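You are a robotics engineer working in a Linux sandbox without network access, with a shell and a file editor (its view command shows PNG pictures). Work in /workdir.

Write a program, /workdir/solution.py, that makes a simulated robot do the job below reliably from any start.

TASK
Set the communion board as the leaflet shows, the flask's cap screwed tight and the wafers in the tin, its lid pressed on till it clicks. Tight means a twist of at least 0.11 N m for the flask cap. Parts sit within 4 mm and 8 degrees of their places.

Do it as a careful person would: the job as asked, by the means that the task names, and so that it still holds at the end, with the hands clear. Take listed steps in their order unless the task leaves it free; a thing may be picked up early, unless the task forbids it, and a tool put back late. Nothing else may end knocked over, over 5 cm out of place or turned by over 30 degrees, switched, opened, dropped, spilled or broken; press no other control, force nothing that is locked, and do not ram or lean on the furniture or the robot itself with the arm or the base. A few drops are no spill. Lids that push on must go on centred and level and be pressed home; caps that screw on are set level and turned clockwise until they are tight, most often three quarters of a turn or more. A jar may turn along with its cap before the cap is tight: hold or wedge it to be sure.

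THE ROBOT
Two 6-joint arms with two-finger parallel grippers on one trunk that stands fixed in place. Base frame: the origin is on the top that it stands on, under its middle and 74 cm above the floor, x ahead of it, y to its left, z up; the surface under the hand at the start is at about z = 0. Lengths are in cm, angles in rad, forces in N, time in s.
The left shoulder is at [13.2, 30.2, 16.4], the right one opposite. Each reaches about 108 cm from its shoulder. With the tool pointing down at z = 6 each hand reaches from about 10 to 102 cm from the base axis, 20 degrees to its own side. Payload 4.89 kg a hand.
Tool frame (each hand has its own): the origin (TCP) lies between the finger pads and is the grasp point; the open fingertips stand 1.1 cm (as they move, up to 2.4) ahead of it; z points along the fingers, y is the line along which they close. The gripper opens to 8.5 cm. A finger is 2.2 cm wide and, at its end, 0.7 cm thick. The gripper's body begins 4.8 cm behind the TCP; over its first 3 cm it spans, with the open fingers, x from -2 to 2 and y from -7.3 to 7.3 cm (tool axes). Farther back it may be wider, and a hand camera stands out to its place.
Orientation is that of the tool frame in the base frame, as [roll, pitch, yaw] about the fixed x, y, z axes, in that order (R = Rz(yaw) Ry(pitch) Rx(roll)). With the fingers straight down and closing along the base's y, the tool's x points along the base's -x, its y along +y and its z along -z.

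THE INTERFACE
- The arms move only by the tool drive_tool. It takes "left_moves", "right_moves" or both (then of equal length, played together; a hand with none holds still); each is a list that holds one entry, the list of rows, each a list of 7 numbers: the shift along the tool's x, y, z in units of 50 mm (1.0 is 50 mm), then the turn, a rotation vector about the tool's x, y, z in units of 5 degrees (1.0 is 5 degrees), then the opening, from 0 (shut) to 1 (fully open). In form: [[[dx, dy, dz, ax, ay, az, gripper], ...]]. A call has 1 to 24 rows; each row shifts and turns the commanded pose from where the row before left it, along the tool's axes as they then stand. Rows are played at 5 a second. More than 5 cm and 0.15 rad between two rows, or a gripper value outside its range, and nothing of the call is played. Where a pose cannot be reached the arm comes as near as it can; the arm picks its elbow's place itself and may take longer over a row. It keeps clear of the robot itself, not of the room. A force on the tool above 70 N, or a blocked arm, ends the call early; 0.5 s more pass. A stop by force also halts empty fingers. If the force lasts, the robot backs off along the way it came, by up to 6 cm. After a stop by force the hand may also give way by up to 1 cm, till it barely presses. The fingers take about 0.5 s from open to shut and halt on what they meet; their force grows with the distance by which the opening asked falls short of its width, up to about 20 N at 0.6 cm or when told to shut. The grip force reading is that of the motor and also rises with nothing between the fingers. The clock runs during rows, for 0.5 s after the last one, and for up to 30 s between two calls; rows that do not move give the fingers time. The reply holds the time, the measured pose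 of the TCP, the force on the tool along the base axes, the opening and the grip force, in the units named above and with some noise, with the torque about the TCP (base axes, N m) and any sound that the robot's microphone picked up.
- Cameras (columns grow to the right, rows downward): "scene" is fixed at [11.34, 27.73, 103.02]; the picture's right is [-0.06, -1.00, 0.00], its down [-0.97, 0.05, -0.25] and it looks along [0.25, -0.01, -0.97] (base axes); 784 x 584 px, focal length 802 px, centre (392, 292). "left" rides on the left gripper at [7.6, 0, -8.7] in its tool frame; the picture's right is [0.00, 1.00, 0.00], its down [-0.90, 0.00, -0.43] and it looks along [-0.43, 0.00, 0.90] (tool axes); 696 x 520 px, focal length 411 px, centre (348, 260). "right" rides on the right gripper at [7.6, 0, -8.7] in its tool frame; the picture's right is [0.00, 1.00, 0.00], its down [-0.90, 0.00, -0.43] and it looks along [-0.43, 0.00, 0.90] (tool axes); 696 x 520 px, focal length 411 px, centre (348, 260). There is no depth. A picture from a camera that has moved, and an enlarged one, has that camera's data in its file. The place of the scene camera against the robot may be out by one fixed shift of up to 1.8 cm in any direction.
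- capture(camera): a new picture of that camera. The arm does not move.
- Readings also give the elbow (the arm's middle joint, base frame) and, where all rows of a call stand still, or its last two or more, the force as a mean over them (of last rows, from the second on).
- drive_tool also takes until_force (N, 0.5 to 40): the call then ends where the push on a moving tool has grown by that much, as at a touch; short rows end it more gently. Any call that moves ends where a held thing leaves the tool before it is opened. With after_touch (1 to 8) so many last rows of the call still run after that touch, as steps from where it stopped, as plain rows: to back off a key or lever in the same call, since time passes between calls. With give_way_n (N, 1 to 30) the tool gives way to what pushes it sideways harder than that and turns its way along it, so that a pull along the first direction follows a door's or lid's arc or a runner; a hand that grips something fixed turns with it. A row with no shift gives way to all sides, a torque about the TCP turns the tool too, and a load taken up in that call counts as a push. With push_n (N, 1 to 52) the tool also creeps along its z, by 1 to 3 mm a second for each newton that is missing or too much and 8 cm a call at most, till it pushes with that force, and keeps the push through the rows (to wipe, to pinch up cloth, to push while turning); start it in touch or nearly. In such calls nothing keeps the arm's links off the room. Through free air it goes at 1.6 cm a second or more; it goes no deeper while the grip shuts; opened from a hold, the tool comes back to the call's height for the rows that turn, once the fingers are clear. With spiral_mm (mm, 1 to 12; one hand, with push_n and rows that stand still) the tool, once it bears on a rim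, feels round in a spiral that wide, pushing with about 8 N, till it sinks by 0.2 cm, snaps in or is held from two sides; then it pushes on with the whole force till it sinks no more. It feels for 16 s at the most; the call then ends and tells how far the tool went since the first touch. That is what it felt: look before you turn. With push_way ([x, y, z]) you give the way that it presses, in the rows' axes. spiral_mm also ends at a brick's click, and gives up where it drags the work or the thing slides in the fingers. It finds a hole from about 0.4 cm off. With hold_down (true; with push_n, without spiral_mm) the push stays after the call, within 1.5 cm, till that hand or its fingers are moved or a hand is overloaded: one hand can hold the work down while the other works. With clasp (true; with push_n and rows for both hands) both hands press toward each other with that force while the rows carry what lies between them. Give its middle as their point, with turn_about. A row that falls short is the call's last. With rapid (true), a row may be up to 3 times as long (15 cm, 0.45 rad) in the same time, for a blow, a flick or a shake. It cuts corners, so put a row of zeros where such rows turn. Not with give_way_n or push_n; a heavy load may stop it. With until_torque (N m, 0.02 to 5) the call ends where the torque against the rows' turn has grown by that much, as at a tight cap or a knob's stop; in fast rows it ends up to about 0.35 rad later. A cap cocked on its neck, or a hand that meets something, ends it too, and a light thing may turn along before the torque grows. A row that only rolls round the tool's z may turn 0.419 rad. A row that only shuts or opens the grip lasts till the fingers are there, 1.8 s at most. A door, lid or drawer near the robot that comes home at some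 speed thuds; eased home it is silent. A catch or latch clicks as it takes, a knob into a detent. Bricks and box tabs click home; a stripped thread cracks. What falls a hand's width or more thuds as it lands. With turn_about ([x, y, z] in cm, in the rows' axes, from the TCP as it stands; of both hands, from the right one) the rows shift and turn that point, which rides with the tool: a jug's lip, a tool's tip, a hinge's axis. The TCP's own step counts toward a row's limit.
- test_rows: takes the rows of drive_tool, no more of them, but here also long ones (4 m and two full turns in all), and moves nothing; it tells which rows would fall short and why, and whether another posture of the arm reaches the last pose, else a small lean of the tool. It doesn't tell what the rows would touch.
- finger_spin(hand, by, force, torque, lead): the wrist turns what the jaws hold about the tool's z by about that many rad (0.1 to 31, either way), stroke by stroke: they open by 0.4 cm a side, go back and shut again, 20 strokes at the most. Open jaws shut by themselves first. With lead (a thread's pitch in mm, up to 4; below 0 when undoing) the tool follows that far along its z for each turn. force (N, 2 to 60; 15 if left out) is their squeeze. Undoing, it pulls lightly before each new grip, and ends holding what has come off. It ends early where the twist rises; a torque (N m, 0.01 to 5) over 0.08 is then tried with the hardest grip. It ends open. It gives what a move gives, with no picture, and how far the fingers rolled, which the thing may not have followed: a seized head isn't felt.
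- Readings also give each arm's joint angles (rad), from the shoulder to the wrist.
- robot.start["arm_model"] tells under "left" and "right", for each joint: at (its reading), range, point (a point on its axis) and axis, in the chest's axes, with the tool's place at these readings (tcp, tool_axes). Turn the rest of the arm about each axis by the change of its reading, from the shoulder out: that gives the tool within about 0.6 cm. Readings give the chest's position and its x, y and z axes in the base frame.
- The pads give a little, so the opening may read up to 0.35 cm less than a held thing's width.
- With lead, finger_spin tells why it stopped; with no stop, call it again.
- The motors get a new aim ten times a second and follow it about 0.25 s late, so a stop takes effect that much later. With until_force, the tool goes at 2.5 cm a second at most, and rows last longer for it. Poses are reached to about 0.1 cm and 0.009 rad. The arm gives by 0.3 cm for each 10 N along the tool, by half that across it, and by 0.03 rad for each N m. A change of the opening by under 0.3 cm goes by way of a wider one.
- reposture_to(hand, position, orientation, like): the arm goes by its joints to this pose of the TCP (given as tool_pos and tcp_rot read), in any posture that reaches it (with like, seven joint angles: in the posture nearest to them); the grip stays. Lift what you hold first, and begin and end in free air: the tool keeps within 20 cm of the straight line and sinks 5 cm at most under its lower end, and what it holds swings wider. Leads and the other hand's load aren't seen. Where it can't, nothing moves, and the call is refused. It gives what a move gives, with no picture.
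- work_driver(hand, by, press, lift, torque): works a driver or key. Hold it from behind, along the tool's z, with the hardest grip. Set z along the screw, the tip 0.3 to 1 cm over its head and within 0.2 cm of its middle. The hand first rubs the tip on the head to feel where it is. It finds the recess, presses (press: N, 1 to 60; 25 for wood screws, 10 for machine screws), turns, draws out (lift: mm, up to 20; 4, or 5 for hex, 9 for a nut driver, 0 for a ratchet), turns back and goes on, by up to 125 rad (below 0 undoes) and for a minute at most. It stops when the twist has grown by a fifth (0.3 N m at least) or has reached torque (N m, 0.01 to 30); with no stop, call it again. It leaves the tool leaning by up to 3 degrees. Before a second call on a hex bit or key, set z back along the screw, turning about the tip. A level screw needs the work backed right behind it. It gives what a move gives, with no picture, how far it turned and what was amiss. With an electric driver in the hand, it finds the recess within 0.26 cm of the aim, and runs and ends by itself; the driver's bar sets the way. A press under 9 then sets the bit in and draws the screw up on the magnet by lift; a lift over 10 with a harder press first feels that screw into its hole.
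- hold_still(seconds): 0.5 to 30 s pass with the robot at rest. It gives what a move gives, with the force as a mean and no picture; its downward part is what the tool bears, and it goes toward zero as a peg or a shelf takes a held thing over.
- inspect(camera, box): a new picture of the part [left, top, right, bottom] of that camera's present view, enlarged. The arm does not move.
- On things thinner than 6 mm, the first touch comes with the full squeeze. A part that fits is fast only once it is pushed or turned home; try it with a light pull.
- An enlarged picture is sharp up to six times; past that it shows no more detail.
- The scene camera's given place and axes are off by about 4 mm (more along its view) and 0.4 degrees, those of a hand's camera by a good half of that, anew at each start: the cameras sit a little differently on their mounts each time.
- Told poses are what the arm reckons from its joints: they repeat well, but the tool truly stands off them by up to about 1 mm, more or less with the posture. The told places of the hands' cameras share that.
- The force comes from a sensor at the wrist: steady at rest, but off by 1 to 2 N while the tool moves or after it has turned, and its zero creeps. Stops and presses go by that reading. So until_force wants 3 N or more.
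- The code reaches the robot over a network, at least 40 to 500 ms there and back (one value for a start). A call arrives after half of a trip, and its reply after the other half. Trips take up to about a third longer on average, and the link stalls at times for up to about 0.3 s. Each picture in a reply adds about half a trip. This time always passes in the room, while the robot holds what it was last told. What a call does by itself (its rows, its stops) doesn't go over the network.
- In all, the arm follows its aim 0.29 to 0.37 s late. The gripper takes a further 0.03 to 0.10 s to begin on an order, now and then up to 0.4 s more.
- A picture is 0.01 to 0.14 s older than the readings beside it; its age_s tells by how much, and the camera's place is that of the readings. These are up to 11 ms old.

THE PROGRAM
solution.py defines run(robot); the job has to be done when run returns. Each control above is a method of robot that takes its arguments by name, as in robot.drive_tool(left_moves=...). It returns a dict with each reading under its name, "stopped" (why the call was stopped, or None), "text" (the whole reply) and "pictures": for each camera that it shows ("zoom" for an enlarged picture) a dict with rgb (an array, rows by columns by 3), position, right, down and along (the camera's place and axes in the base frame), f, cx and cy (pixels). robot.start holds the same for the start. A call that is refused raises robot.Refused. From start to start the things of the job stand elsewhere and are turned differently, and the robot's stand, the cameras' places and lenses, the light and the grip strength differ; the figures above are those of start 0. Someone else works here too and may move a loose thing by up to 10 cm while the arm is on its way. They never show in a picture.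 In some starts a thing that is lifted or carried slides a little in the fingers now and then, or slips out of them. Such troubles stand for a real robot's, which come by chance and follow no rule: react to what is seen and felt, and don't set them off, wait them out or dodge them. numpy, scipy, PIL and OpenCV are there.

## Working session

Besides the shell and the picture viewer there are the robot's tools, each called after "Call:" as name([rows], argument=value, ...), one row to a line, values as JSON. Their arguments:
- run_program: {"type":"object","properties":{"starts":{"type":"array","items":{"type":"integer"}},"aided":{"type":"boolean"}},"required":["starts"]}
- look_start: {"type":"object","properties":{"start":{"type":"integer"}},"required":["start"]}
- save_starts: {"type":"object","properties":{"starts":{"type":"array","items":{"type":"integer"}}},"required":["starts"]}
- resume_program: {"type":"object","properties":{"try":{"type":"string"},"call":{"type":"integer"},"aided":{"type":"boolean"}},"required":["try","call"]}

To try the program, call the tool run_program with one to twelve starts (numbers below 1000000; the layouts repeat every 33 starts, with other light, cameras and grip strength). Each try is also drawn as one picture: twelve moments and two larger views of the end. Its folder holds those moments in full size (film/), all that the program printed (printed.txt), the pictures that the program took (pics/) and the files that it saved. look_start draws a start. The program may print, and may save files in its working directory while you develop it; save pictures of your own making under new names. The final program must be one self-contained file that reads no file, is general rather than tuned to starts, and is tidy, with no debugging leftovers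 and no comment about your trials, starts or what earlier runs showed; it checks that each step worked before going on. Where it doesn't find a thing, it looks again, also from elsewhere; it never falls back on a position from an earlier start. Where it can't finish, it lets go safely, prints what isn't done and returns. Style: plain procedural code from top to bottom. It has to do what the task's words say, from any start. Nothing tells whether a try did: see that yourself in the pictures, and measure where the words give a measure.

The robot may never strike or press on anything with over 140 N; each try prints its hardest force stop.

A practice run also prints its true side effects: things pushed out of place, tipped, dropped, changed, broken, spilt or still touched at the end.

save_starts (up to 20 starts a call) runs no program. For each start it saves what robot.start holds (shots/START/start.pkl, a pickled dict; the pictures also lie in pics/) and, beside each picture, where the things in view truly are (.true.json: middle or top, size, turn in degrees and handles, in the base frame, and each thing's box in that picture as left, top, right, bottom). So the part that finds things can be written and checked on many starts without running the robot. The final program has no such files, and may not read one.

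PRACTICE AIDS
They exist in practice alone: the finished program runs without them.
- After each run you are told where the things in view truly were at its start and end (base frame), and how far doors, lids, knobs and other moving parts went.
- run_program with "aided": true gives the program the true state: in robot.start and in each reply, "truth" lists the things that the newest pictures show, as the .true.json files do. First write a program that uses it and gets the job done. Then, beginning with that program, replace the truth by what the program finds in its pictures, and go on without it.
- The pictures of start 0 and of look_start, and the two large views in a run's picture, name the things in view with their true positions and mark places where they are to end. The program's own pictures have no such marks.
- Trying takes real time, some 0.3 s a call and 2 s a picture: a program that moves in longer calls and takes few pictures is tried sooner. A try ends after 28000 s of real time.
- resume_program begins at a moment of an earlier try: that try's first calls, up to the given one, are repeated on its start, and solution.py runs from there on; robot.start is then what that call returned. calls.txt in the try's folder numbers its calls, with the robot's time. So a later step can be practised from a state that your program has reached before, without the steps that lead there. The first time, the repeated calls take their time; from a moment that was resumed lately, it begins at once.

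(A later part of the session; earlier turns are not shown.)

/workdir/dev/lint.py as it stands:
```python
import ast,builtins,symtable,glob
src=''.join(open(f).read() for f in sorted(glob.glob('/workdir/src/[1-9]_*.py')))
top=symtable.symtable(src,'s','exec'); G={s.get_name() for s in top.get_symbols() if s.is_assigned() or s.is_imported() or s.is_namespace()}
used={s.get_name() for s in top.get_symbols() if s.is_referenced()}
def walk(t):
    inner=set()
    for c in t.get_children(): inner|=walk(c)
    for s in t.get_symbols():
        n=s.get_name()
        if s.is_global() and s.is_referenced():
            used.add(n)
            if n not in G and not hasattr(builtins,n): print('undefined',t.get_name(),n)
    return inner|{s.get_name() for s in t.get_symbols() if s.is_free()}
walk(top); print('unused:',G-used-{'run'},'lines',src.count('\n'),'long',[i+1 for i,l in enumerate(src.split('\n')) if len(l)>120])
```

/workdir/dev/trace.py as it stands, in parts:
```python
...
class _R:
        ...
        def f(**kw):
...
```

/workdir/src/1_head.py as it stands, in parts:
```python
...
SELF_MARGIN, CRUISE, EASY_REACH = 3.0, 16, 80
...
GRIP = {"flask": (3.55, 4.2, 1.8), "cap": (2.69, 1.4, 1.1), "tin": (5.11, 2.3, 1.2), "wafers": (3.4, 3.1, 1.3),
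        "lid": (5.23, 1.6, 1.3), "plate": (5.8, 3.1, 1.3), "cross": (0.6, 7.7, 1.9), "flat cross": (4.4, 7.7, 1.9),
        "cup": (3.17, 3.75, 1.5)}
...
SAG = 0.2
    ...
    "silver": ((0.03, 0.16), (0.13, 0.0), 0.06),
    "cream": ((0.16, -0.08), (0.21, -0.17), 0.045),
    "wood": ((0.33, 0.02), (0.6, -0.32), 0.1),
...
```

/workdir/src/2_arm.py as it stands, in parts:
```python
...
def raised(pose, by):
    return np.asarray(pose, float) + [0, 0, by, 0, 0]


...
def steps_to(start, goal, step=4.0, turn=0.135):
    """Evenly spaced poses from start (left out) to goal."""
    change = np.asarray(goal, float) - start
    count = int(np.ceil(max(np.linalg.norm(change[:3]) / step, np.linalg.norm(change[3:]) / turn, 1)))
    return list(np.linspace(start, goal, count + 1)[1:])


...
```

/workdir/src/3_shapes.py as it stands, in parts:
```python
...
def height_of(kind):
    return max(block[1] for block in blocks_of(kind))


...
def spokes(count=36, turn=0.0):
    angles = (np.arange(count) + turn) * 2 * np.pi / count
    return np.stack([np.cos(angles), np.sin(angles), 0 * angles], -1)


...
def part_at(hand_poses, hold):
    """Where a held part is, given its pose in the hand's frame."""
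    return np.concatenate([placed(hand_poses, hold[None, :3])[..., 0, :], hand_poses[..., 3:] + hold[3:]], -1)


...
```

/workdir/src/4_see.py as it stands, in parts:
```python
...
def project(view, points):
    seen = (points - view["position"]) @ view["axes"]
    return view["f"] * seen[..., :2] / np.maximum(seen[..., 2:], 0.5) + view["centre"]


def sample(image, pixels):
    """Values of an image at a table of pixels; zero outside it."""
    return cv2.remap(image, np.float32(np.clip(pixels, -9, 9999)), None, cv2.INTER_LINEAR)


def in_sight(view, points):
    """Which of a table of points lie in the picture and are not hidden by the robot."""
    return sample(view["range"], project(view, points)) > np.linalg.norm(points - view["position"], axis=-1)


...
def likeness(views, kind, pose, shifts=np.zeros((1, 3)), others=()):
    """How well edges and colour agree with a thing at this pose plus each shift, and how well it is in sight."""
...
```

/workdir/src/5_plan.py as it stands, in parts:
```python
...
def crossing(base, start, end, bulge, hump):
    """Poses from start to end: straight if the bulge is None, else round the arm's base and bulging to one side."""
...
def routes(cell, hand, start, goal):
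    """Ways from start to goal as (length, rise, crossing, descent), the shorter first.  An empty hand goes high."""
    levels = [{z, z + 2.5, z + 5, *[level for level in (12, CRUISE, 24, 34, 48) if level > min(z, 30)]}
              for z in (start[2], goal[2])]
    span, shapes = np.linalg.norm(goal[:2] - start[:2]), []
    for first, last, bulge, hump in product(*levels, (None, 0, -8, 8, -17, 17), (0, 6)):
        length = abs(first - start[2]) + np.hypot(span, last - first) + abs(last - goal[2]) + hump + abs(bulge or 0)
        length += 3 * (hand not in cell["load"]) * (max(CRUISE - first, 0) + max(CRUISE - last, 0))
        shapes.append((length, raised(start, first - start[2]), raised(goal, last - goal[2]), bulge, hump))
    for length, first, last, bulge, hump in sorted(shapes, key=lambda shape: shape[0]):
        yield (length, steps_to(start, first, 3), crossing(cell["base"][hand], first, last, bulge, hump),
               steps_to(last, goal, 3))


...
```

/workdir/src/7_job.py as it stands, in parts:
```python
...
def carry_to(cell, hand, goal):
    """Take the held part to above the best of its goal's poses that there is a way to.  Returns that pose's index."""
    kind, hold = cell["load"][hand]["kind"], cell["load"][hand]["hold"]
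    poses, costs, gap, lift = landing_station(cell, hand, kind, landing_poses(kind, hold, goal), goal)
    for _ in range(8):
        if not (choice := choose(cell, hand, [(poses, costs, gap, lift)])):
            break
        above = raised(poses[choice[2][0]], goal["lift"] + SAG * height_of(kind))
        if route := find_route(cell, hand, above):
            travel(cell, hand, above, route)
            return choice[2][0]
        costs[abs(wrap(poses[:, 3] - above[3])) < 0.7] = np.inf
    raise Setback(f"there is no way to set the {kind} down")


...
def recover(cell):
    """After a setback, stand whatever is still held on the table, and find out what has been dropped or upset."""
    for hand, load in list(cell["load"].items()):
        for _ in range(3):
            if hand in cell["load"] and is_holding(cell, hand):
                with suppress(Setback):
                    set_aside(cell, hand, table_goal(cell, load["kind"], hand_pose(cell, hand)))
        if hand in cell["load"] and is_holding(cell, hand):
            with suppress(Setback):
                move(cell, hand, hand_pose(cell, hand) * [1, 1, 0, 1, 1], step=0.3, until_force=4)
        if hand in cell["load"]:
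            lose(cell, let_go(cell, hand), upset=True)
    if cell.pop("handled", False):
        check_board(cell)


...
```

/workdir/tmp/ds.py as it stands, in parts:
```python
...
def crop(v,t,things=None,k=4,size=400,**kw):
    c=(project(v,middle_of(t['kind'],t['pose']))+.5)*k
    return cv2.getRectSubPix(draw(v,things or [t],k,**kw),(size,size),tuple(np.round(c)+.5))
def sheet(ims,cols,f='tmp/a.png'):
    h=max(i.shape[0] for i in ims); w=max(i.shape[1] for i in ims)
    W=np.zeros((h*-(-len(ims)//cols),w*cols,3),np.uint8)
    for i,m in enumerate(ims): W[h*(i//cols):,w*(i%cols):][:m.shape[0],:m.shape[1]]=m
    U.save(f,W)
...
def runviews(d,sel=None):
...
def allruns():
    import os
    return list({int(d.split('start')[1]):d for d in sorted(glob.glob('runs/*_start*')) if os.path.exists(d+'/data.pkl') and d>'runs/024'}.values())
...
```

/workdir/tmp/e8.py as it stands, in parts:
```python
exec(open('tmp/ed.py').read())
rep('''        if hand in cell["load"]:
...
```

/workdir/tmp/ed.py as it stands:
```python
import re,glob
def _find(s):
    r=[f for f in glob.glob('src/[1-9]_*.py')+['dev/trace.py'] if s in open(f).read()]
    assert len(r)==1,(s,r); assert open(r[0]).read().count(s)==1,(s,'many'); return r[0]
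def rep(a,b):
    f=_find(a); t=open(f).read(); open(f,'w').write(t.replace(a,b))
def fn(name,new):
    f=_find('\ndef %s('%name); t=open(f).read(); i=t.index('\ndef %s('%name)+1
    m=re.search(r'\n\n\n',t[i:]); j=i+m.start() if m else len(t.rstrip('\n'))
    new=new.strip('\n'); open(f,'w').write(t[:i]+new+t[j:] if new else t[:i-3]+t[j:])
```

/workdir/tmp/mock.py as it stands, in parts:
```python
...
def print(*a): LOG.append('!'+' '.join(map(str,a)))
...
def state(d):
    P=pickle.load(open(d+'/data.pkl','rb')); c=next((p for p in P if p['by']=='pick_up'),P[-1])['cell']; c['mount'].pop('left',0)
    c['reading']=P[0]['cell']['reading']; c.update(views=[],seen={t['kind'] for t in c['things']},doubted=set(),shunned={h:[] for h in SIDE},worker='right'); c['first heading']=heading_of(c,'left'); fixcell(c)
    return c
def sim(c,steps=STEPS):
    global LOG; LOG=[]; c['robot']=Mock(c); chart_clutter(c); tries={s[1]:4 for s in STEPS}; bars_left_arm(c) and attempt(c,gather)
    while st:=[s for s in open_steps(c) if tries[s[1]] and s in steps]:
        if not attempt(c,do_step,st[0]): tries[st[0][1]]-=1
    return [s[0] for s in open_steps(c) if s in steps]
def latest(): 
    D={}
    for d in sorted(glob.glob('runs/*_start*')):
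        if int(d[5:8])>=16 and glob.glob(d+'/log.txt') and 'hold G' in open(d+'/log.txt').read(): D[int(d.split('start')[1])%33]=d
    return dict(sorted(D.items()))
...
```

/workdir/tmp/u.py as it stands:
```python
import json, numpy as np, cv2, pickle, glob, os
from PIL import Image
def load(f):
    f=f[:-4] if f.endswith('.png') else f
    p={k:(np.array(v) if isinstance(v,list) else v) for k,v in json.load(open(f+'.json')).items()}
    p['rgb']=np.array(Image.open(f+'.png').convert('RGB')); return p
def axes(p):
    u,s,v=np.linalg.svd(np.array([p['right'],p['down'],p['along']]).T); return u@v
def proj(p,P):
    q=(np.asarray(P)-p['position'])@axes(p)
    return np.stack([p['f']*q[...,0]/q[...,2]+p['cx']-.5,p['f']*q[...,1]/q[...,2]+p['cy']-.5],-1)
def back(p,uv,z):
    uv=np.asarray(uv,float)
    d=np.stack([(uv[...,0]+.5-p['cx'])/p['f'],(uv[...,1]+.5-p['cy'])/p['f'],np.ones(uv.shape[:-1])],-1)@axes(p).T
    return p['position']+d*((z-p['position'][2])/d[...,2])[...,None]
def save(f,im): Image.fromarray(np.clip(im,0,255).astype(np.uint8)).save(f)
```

```bash
cd /workdir && cat > tmp/t1.py <<'E'
exec(open('tmp/ds.py').read())
ims=[]
V=runviews('runs/041_start2014',lambda p:p['call']<=90 or 575<p['call']<600)
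t=dict(kind='wafers',pose=np.array([47.55,53.9,0,0,0]))
for v in V:
    if in_sight(v,np.array([[[47.5,53.9,3]]]))[0,0] and len(ims)<14:
        q=project(v,np.array([47.5,53.9,3.3])).round().astype(int); q2=project(v,np.array([44,49.9,0])).round().astype(int).clip(3,515)
        a=v['rgb'][q[1]-2:q[1]+3,q[0]-2:q[0]+3].mean((0,1)); b=v['rgb'][q2[1]-2:q2[1]+3,q2[0]-2:q2[0]+3].mean((0,1)); f=lambda c:np.log((c[::2]+8)/(c[1]+8))
        print(v['call'],v['camera'],a,b,f(a)-f(b),likeness([v],'wafers',t['pose']))
        ims.append(crop(v,t,[dict(t,pose=t['pose']+[500,0,0,0,0])],k=2,size=260,mask=False))
        w=dict(v,rgb=np.dstack([v['cream'],v['table']*.4,v['silver']])*255); ims.append(crop(w,t,k=2,size=260,mask=False))
V=runviews('runs/041_start2034',lambda p:485<p['call']<=521)
t=dict(kind='cup',pose=np.array([28.2,60.2,1.4,0,0]))
ims2=[]
for v in V:
    print(v['call'],[(x['centre'],x['tilt']) for x in v['truth'] or [] if 'cup' in x['name']])
    if in_sight(v,np.array([[[28.2,60.2,3]]]))[0,0]: ims2.append(crop(v,t,[dict(t,pose=t['pose']+[500,0,0,0,0])],k=2,size=520,mask=False))
sheet(ims,6); sheet(ims2,3,'tmp/b.png')
E
python3 tmp/t1.py; grep -B12 "SETBACK the cup slipped" runs/041_start2034/log.txt | cut -c1-200 | tail -6
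```

```text
14 right [171.64 152.6  122.52] [43.08 23.96 23.24] [-0.357 -0.185] (array([0.05]), array([0.261]))
17 right [164.84 145.88 116.84] [54.28 25.36 26.92] [-0.508 -0.255] (array([0.235]), array([0.675]))
20 right [171.24 151.32 121.76] [100.56  57.32  52.08] [-0.39  -0.122] (array([0.373]), array([0.785]))
23 right [158.16 140.   111.6 ] [49.08 21.36 19.8 ] [-0.549 -0.158] (array([0.321]), array([0.596]))
41 right [165.44 146.36 116.76] [48.28 20.92 21.92] [-0.549 -0.247] (array([0.296]), array([0.545]))
44 right [161.56 142.2  113.72] [47.8  18.4  18.64] [-0.627 -0.219] (array([0.271]), array([0.749]))
53 right [164.24 144.96 116.04] [52.64 23.92 22.76] [-0.523 -0.173] (array([0.458]), array([0.821]))
491 []
501 []
504 []
508 []
512 []
521 []
[487 803]     l {'until_force': 25} [31.16, 50.54, 4.62] F [0.0, 0.3, 0.0] Tz 0.0 g 4.8   
[488 804]     l {'until_force': 25} [31.16, 50.55, 4.61] F [-0.2, -0.2, 0.4] Tz 0.01 g 4.8   
[489 806]     l {'until_force': 25} [31.13, 50.46, 4.57] F [0.3, 0.3, -1.0] Tz 0.0 g 4.8   
[491 809]   hold G cup [ 0.05 -0.05  0.    0.    0.  ] 0.65 gap 3.17
[496 810]     l {} [29.32, 42.57, 15.3] F [-0.9, 0.9, -0.7] Tz -0.04 g 0.0 the held thing left the tool thud 
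[496 816] !! SETBACK the cup slipped out of the fingers
```

View /workdir/tmp/a.png

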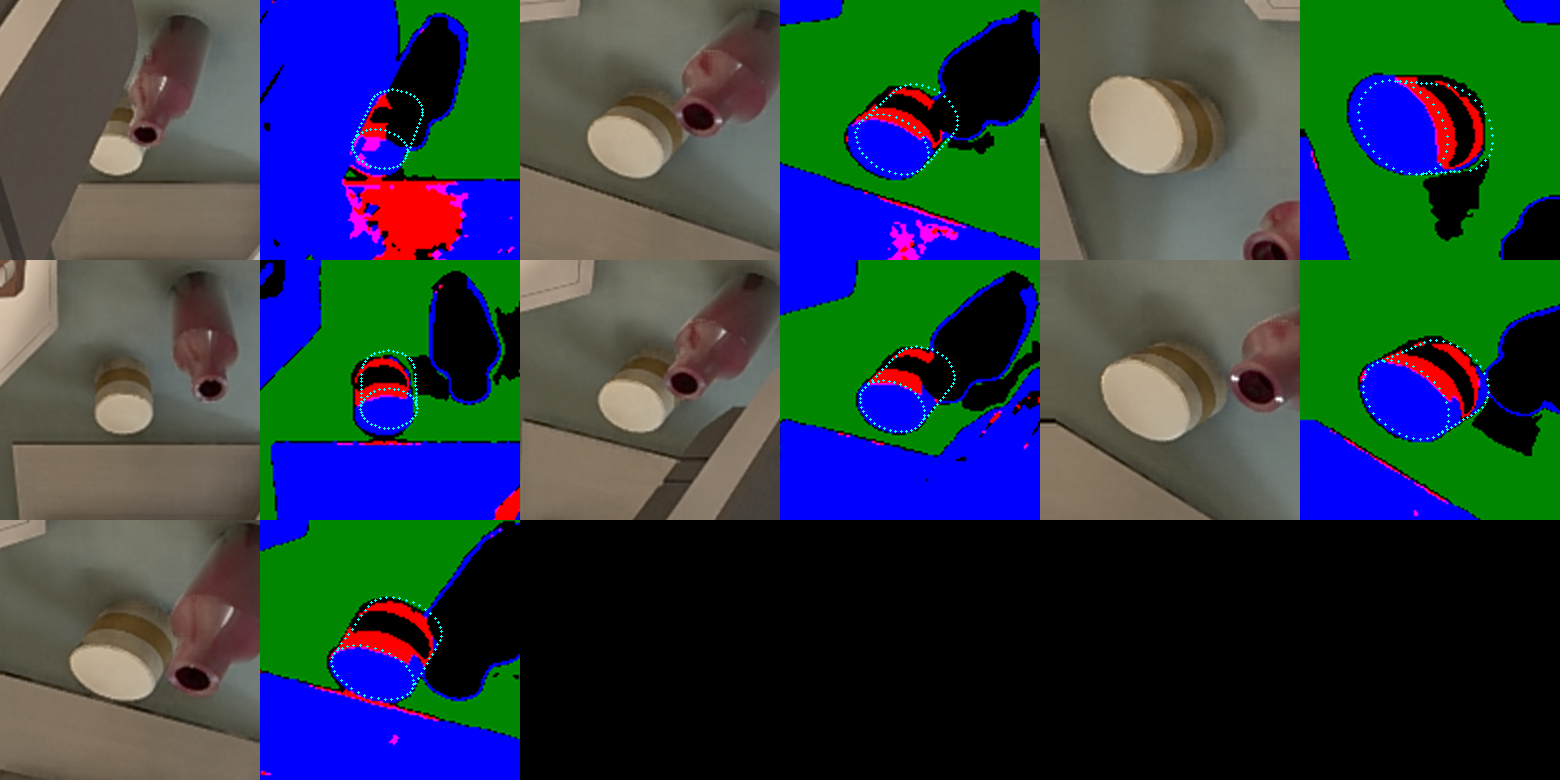

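View /workdir/tmp/b.png

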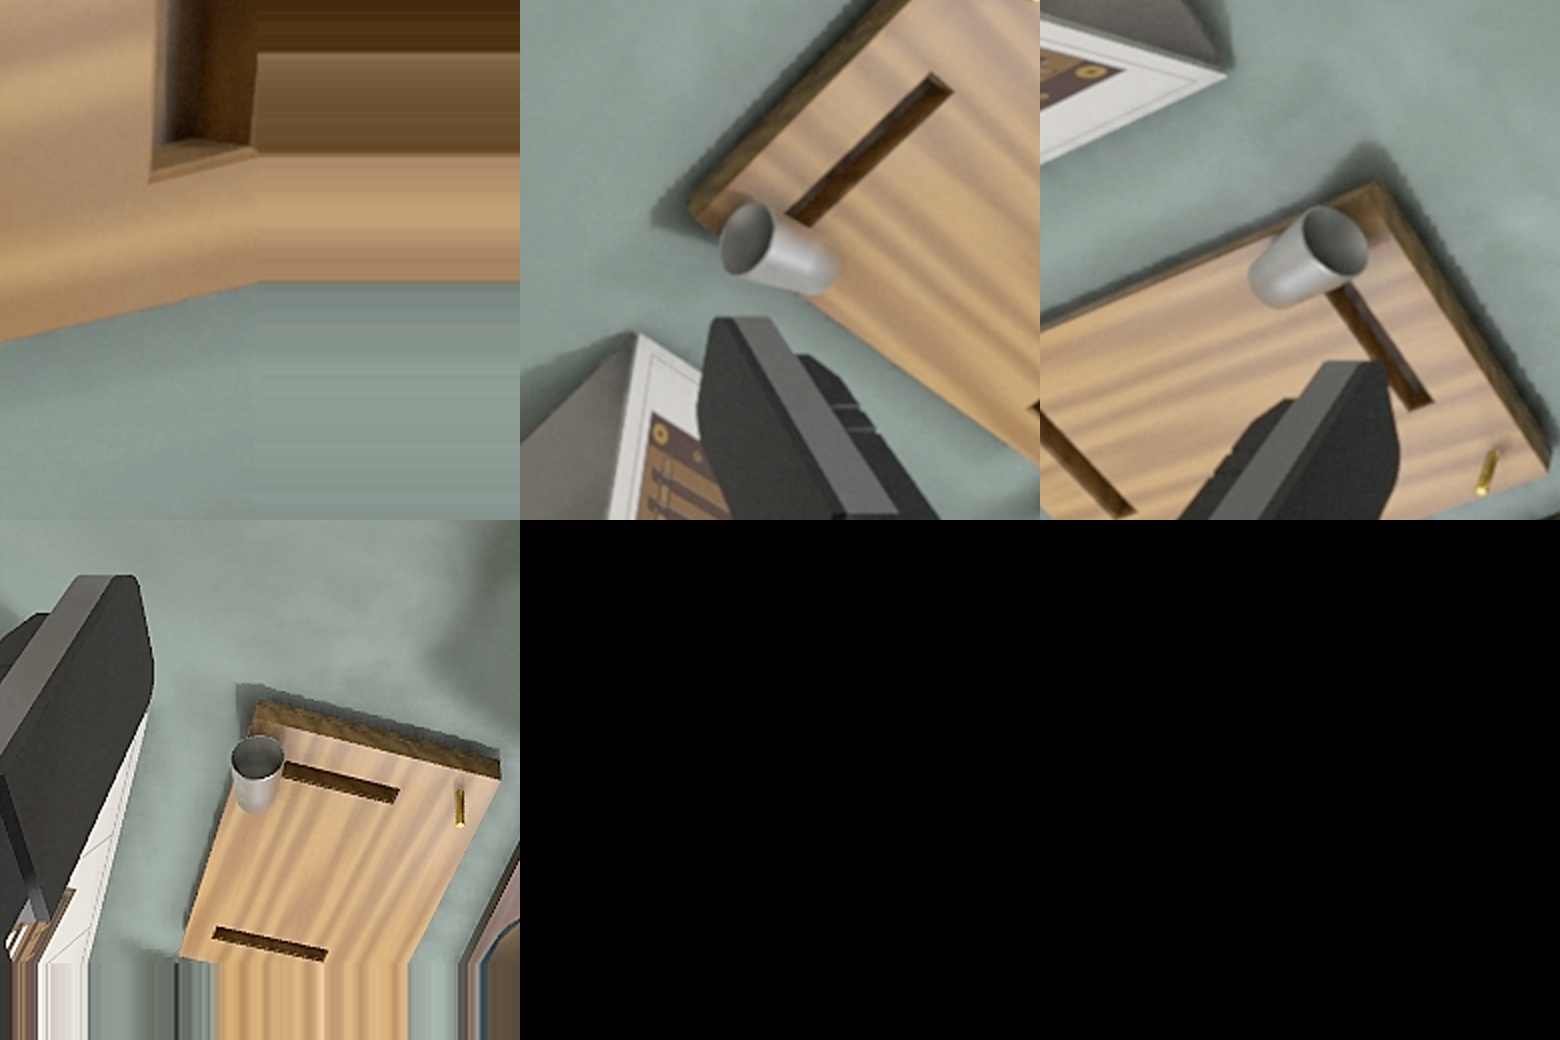

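```bash
cd /workdir && grep -h -B1 "SETBACK the .* slipped" runs/0*/log.txt | grep "left the tool" | cut -c1-140; cat > tmp/t1.py <<'E'
exec(open('tmp/ds.py').read())
from multiprocessing import Pool
cv2.setNumThreads(1)
_hc=has_colour; LAST=[None]
def has_colour(t,n):
    LAST[0]=t; return _hc(t,n)
_vo=view_of
def view_of(*a):
    v=_vo(*a); v['tint']=LAST[0]; return v
def one(d):
    s=int(d.split('start')[1])%33
    T=[t for t in pickle.load(open('tmp/allt.pkl','rb'))[s] if t['name']=='wafer pack']
    if not T: return
    P=pickle.load(open(f'{d}/data.pkl','rb')); last=P[9]['call']
    V=runviews(d,lambda p:p['call']<=last); p=np.array([[[*T[0]['centre'][:2],3.3]]]); r=[]
    for v in V:
        if in_sight(v,p)[0,0]:
            pts=p+0.6*spokes(8); r.append([*np.median(sample(v['tint'],project(v,pts))[0],0),np.median(sample(v['rgb'],project(v,pts))[0,:,1])])
    return (d[5:],np.median(r,0),len(r)) if r else None
with Pool(2) as p: R=[r for r in p.map(one,allruns()) if r]
pickle.dump(R,open('tmp/wt.pkl','wb'))
for d,m,n in sorted(R,key=lambda r:r[1][0]-r[1][1]): print(d.split('start')[1],'%.2f,%.2f,%d'%tuple(m),'' if _hc(np.float32(m[:2]),'cream') else 'OUT',end=' | ')
E
python3 tmp/t1.py
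```

```text
[292 500]     l {} [38.31, 46.56, 8.56] F [0.2, 0.7, -1.1] Tz 0.0 g 0.0 the held thing left the tool  
[171 312]     r {} [20.77, 42.59, 11.78] F [0.0, 0.2, 1.1] Tz 0.03 g 0.0 the held thing left the tool  
[426 707]     l {} [41.67, 6.82, 8.31] F [-0.7, 0.2, -1.1] Tz 0.01 g 0.0 the held thing left the tool  
[320 558]     l {} [30.1, 34.38, 6.79] F [3.0, 1.7, 5.8] Tz 0.08 g 0.0 the held thing left the tool  
[346 646]     l {} [45.78, -3.84, 15.61] F [0.0, 0.4, -0.4] Tz -0.03 g 0.0 the held thing left the tool thud 
[381 590]     l {} [41.92, 16.49, 9.24] F [-1.0, 0.4, 0.1] Tz 0.0 g 0.0 the held thing left the tool  
[405 607]     l {} [39.17, 42.07, 8.77] F [0.5, 0.2, 0.3] Tz 0.01 g 0.0 the held thing left the tool  
[429 642]     l {} [40.31, 36.99, 8.56] F [1.4, -0.3, -0.3] Tz -0.01 g 0.0 the held thing left the tool  
[364 650]     l {} [40.24, 45.11, 11.74] F [0.1, -0.3, -0.7] Tz -0.02 g 0.0 the held thing left the tool  
[300 524]     l {} [43.67, 28.85, 14.29] F [0.0, -0.1, -0.7] Tz -0.08 g 0.0 the held thing left the tool thud 
[2860 3727]     r {} [32.32, 35.79, 7.43] F [-0.3, 0.0, -0.2] Tz 0.01 g 0.0 the held thing left the tool  
[185 347]     r {} [28.55, 33.85, 8.17] F [0.6, -2.0, 1.5] Tz 0.01 g 0.0 the held thing left the tool  
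[492 1440]     l {} [38.86, 10.27, 14.37] F [0.4, 0.7, 0.8] Tz -0.02 g 0.0 the held thing left the tool  
[75 121]     r {} [42.91, 32.94, 8.23] F [-2.8, 1.2, 0.0] Tz 0.0 g 0.0 the held thing left the tool  
[400 639]     l {} [41.37, 10.09, 11.0] F [-0.4, 0.0, 0.1] Tz 0.0 g 0.0 the held thing left the tool  
[496 810]     l {} [29.32, 42.57, 15.3] F [-0.9, 0.9, -0.7] Tz -0.04 g 0.0 the held thing left the tool thud 
2014 0.12,-0.01,149 OUT | 1024 0.13,-0.05,235 OUT | 22 0.12,-0.09,235  | 1038 0.15,-0.08,206  | 100 0.16,-0.07,190  | 13 0.15,-0.08,224  | 1013 0.16,-0.07,158  | 99 0.16,-0.07,192  | 2024 0.17,-0.07,141  | 1027 0.16,-0.08,166  | 25 0.16,-0.08,192  | 31 0.17,-0.07,160  | 17 0.16,-0.08,180  | 130 0.17,-0.07,179  | 108 0.16,-0.08,180  | 23 0.16,-0.08,156  | 14 0.16,-0.08,182  | 1026 0.16,-0.08,159  | 18 0.16,-0.08,166  | 16 0.16,-0.08,230  | 1016 0.16,-0.08,179  | 1023 0.17,-0.08,177  | 1040 0.17,-0.08,181  | 2035 0.17,-0.08,176  | 15 0.16,-0.09,198  | 101 0.16,-0.08,213  | 1017 0.17,-0.07,193  | 4 0.17,-0.08,158  | 1034 0.16,-0.08,198  | 2034 0.17,-0.08,194  | 1036 0.17,-0.08,190  | 30 0.17,-0.08,173  | 2033 0.17,-0.08,171  | 1035 0.17,-0.08,173  | 21 0.17,-0.08,175  | 2015 0.16,-0.09,222  | 112 0.16,-0.09,190  | 1037 0.17,-0.08,162  | 32 0.16,-0.09,202  | 2016 0.17,-0.08,172  | 19 0.16,-0.09,184  | 1054 0.17,-0.08,142  | 26 0.17,-0.08,161  | 107 0.15,-0.10,164  | 1039 0.17,-0.08,167  | 1028 0.17,-0.08,167  | 27 0.17,-0.08,196  | 1025 0.16,-0.09,163  | 1077 0.18,-0.08,171  | 1064 0.17,-0.09,187  | 1029 0.17,-0.09,154  | 3 0.17,-0.09,171  | 6 0.17,-0.09,186  | 2026 0.17,-0.09,189  | 20 0.18,-0.09,200  | 12 0.17,-0.09,142  | 5 0.17,-0.10,154  | 2017 0.17,-0.10,129  | 1030 0.17,-0.10,151  | 11 0.17,-0.10,125  | 2038 0.17,-0.10,173  | 1055 0.17,-0.10,159  | 29 0.17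,-0.10,137  | 7 0.16,-0.11,140  | 28 0.17,-0.11,162  | 1032 0.17,-0.11,150  | 8 0.17,-0.11,146  | 122 0.17,-0.12,131  | 
```

```bash
cd /workdir && cat > tmp/e1.py <<'E'
exec(open('tmp/ed.py').read())
rep('"cream": ((0.16, -0.08), (0.21, -0.17), 0.045)','"cream": ((0.14, -0.04), (0.21, -0.17), 0.045)')
E
python3 tmp/e1.py; cat > tmp/t1.py <<'E'
__name__='x'
exec(open('tmp/mock.py').read())
W=float(sys.argv[1])
def routes(cell, hand, start, goal):
    levels = [{z, z + 2.5, z + 5, *[level for level in (12, CRUISE, 24, 34, 48) if level > min(z, 30)]}
              for z in (start[2], goal[2])]
    span, shapes = np.linalg.norm(goal[:2] - start[:2]), []
    for first, last, bulge, hump in product(*levels, (None, 0, -8, 8, -17, 17), (0, 6)):
        length = abs(first - start[2]) + np.hypot(span, last - first) + abs(last - goal[2]) + hump + abs(bulge or 0)
        length += 3 * (hand not in cell["load"]) * (max(CRUISE - first, 0) + max(CRUISE - last, 0))
        length += W * (hand in cell["load"]) * (first + last + 1.3*hump - start[2] - goal[2])
        shapes.append((length, raised(start, first - start[2]), raised(goal, last - goal[2]), bulge, hump))
    for length, first, last, bulge, hump in sorted(shapes, key=lambda shape: shape[0]):
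        yield (length, steps_to(start, first, 3), crossing(cell["base"][hand], first, last, bulge, hump),
               steps_to(last, goal, 3))
H=[]; _fr=find_route; _rr=route_risk; RR={}
def route_risk(c,h,poses,*a):
    r=_rr(c,h,poses,*a); RR[len(poses)+1,round(poses[1:,2].max(),3)]=r; return r
def find_route(cell,hand,goal):
    r=_fr(cell,hand,goal)
    if r and hand in cell['load']:
        z=part_at(np.array(r),cell['load'][hand]['hold'])[:,2]; H.append((cell['load'][hand]['kind'],z.max(),z.mean(),RR.get((len(r),round(np.array(r)[:,2].max(),3)),-1)))
    return r
for s,d in list(latest().items())[::2]: sim(state(d))
for k in GRIP:
    h=np.array([x[1:] for x in H if x[0]==k])
    if len(h): say(W,k,len(h),'max',np.percentile(h[:,0],[25,50,75,95]).round(1),'mean',np.percentile(h[:,1],[25,50,75,95]).round(1),'risky',(h[:,2]>0).sum())
E
python3 tmp/t1.py 0 > tmp/m_a.txt & python3 tmp/t1.py 1 > tmp/m_b.txt; wait; cat tmp/m_a.txt tmp/m_b.txt
```

```text
0.0 flask 17 max [7.3 7.3 7.3 7.9] mean [6.3 6.3 6.5 7.2] risky 0
0.0 cap 20 max [12.4 12.4 12.4 12.5] mean [ 8.   8.4  8.9 10.3] risky 0
0.0 tin 18 max [ 7.   8.5 11.3 12.6] mean [5.4 6.3 8.1 9.8] risky 0
0.0 wafers 19 max [ 7.4  7.4 11.2 12.9] mean [5.5 6.5 8.2 9.2] risky 0
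0.0 lid 21 max [ 7.7  7.7  7.7 11.7] mean [5.6 6.3 6.6 8.4] risky 0
0.0 plate 18 max [ 6.6 10.2 11.9 14.2] mean [5.3 7.1 8.2 9.8] risky 2
0.0 cross 18 max [10.5 10.5 15.4 15.8] mean [ 7.6  8.2 10.  10.4] risky 0
0.0 flat cross 1 max [6. 6. 6. 6.] mean [5.3 5.3 5.3 5.3] risky 0
0.0 cup 70 max [ 6.7  9.2 11.4 14.7] mean [ 5.9  7.   8.2 10.7] risky 2
1.0 flask 17 max [7.3 7.3 7.3 7.3] mean [6.3 6.3 6.4 6.6] risky 0
1.0 cap 20 max [12.4 12.4 12.4 13.3] mean [ 8.   8.5  8.9 10.3] risky 0
1.0 tin 18 max [7.  7.  8.6 9. ] mean [5.4 6.2 6.4 7.2] risky 0
1.0 wafers 19 max [ 7.2  7.4  8.5 11.2] mean [5.5 6.  6.5 8.6] risky 0
1.0 lid 21 max [ 7.7  7.7  9.7 10.2] mean [5.6 6.3 6.6 7.2] risky 0
1.0 plate 18 max [ 6.6  8.3 11.1 12.8] mean [5.1 6.  7.8 8.8] risky 2
1.0 cross 18 max [10.5 10.5 10.5 15.8] mean [ 7.6  7.9  8.4 10.3] risky 0
1.0 flat cross 1 max [6. 6. 6. 6.] mean [5.3 5.3 5.3 5.3] risky 0
1.0 cup 70 max [ 6.7  7.4  9.2 11.4] mean [5.1 6.3 7.3 8.2] risky 3
```

```bash
cd /workdir && cat > tmp/e1.py <<'E'
exec(open('tmp/ed.py').read())
rep('''        length += 3 * (hand not in cell["load"]) * (max(CRUISE - first, 0) + max(CRUISE - last, 0))
''','''        if hand in cell["load"]:
            length += first - start[2] + last - goal[2] + hump
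        else:
            length += 3 * (max(CRUISE - first, 0) + max(CRUISE - last, 0))
''')
rep('''the shorter first.  An empty hand goes high."""''','''the shorter first.

    A hand that carries something keeps low, an empty one goes high.
    """''')
rep('''goal["lift"] + SAG * height_of(kind))''','''goal["lift"] + 1.2 + SAG * height_of(kind))''')
E
python3 tmp/e1.py; python3 tmp/t1.py 1; cat tmp/stock.py; grep -h "no clear way" -B3 runs/041_start2017/log.txt runs/041_start2023/log.txt | cut -c1-200 | grep -v "  see"
```

```text
1.0 flask 17 max [6.2 6.2 6.2 8.7] mean [5.9 5.9 6.  7.2] risky 0
1.0 cap 20 max [11.1 13.3 13.3 13.3] mean [8.5 8.7 9.3 9.8] risky 0
1.0 tin 18 max [ 6.   6.   8.2 10.8] mean [5.8 5.8 6.9 8.1] risky 0
1.0 wafers 19 max [ 7.2  7.2  7.2 11.2] mean [5.5 6.4 6.5 8.6] risky 0
1.0 lid 21 max [8.9 8.9 8.9 9.7] mean [6.2 6.2 7.1 7.3] risky 0
1.0 plate 18 max [ 6.   8.  10.5 12.1] mean [5.4 5.7 7.6 8.7] risky 2
1.0 cross 18 max [ 9.2  9.2  9.2 15.8] mean [ 7.3  7.5  7.8 10.5] risky 0
1.0 flat cross 1 max [6. 6. 6. 6.] mean [5. 5. 5. 5.] risky 0
1.0 cup 70 max [ 7.4  7.4 10.4 11.5] mean [5.5 6.8 6.9 8.4] risky 3
exec(open('tmp/ds.py').read())
from multiprocessing import Pool
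_c=candidates
def one(d):
    global candidates
    cell,V,T=surveyset(d); log={}
    cell['clutter']=np.full(cell['clutter'].shape[-2:],CLUTTER_TOP); fixcell(cell)
    for v in V: carve(cell,v)
    def candidates(views,kind,*a,**k): log[kind]=_c(views,kind,*a,**k); return log[kind]
    take_stock(cell); s=d[5:]+' bare %.2f '%(cell['clutter'][0]==0).mean(); rec=[]
    for k,L in log.items():
        tr=[(sc,w) for sc,w,p in L if any(t['kind']==k and np.linalg.norm(t['pose'][:2]-p[:2])<1 for t in T)]
        fa=[(sc,w,p) for sc,w,p in L if not any(t['kind']!='board' and np.linalg.norm(t['pose'][:2]-p[:2])<radius_of(k)+radius_of(t['kind'])-.5 for t in T) and w>.7 and not(k=='cap' and has_hole(V,k,p))]
        tr=[x for x in tr if x[1]>.7]
        ot=[(sc,t['kind']) for sc,w,p in L for t in T if t['kind'] not in('board',k) and np.linalg.norm(t['pose'][:2]-p[:2])<2 and w>.7]
        rec.append((k,min(tr)[0] if tr else np.nan,fa[0][0] if fa else 0,fa[0][2][:2] if fa else None,max(ot or [(0,'')])))
        if k=='cap': rec.append(('nut',0,max([sc for sc,w,p in L if w>.7 and not any(np.linalg.norm(t['pose'][:2]-p[:2])<3 for t in T)] or [0]),None,(0,'')))
    bad=[(t['kind'],t['pose'][:2]) for t in cell['things'] if not any(u['kind']==t['kind'] and np.linalg.norm(t['pose'][:2]-u['pose'][:2])<1 for u in T)]
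    g=lambda k,w:max([sc for sc,_,p in log[k] for t in T if t['kind']==w and np.linalg.norm(t['pose'][:2]-p[:2])<2] or [0])
    rec.append(('p-margin',g('plate','plate')-g('tin','plate'),0,None,(0,''))); rec.append(('t-margin',g('tin','tin')-g('plate','tin'),0,None,(0,''))); rec.append(('w-margin',g('wafers','wafers')-g('cup','wafers'),0,None,(0,'')))
    return s,rec,missing_kinds(cell),bad
if __name__=='__main__':
    with Pool(2) as p: A=p.map(one,allruns())
    for s,rec,m,bad in A:
        if m or bad: print(s,m,bad)
    for i,r in enumerate(A[0][1]):
        k=r[0]; F=sorted(A,key=lambda a:-a[1][i][2])[:3]
        print(k,KIT.get(k,{}).get('match'),'true lowest',np.sort([a[1][i][1] for a in A])[:4],'false',*['%.2f %s %s'%(a[1][i][2],a[0].split()[0][9:],None if a[1][i][3] is None else a[1][i][3].round()) for a in F],'other',*['%.2f %s'%x for x in sorted([a[1][i][4] for a in A])[::-1][:3]])
[68 127]   test_rows: right hand would fall short: row 8, 9, 10, 11, 12 (row 8: the arm would meet the other arm; short by 0.4 cm and 0.0 rad; no clear posture reaches the last pose from here; it does
[69 127]   test_rows: right hand would fall short: row 8 (row 8: the arm would meet the other arm; short by 1.8 cm and 0.035 rad; no clear posture reaches the last pose from here; it does with the too
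[69 127]   route right [17.18 26.18  6.39  1.33 -0.26] None 0.3s
[69 127] !! SETBACK the right hand has no clear way to [17. 26.  6.]
--
[40 71] == do_step ('flask', (-9.2, 3.0), 0.8, 2.4)
[40 71] plan 0.2s flask[31.62 45.68 -0.    0.05  0.  ] right cost 3.6 pick [31.69 45.57  4.69  5.28  0.26] park 0.81 
[40 71]   route right [31.69 45.57 12.51  5.28  0.26] None 1.0s
[40 71] !! SETBACK the right hand has no clear way to [32. 46. 13.]
[40 71] == do_step ('flask', (-9.2, 3.0), 0.8, 2.4)
[40 71] plan 0.2s flask[31.62 45.68 -0.    0.05  0.  ] right cost 3.6 pick [31.69 45.57  4.69  2.14 -0.26] park 0.81 
[40 71]   route right [31.69 45.57 12.51  2.14 -0.26] None 1.0s
[40 71] !! SETBACK the right hand has no clear way to [32. 46. 13.]
```

```bash
cd /workdir && cat build.sh && wc -l src/* && ls runs 2>/dev/null | tail -15; ls
```

```text
#!/bin/sh
cd /workdir; if [ "$1" = final ]; then cat src/[1-9]_*.py > solution.py; else cat src/[1-9]_*.py dev/trace.py $1 > solution.py; fi; python3 -c "import solution" && wc -l solution.py; rm -rf __pycache__
python3 dev/lint.py
  110 src/1_head.py
  236 src/2_arm.py
  113 src/3_shapes.py
  266 src/4_see.py
  334 src/5_plan.py
  258 src/6_stock.py
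  471 src/7_job.py
 1788 total
040_start1036
040_start1038
040_start1039
041_start2014
041_start2015
041_start2016
041_start2017
041_start2023
041_start2024
041_start2026
041_start2033
041_start2034
041_start2035
041_start2037
041_start2038
build.sh
dev
pics
runs
shots
solution.py
src
start0
tmp
```

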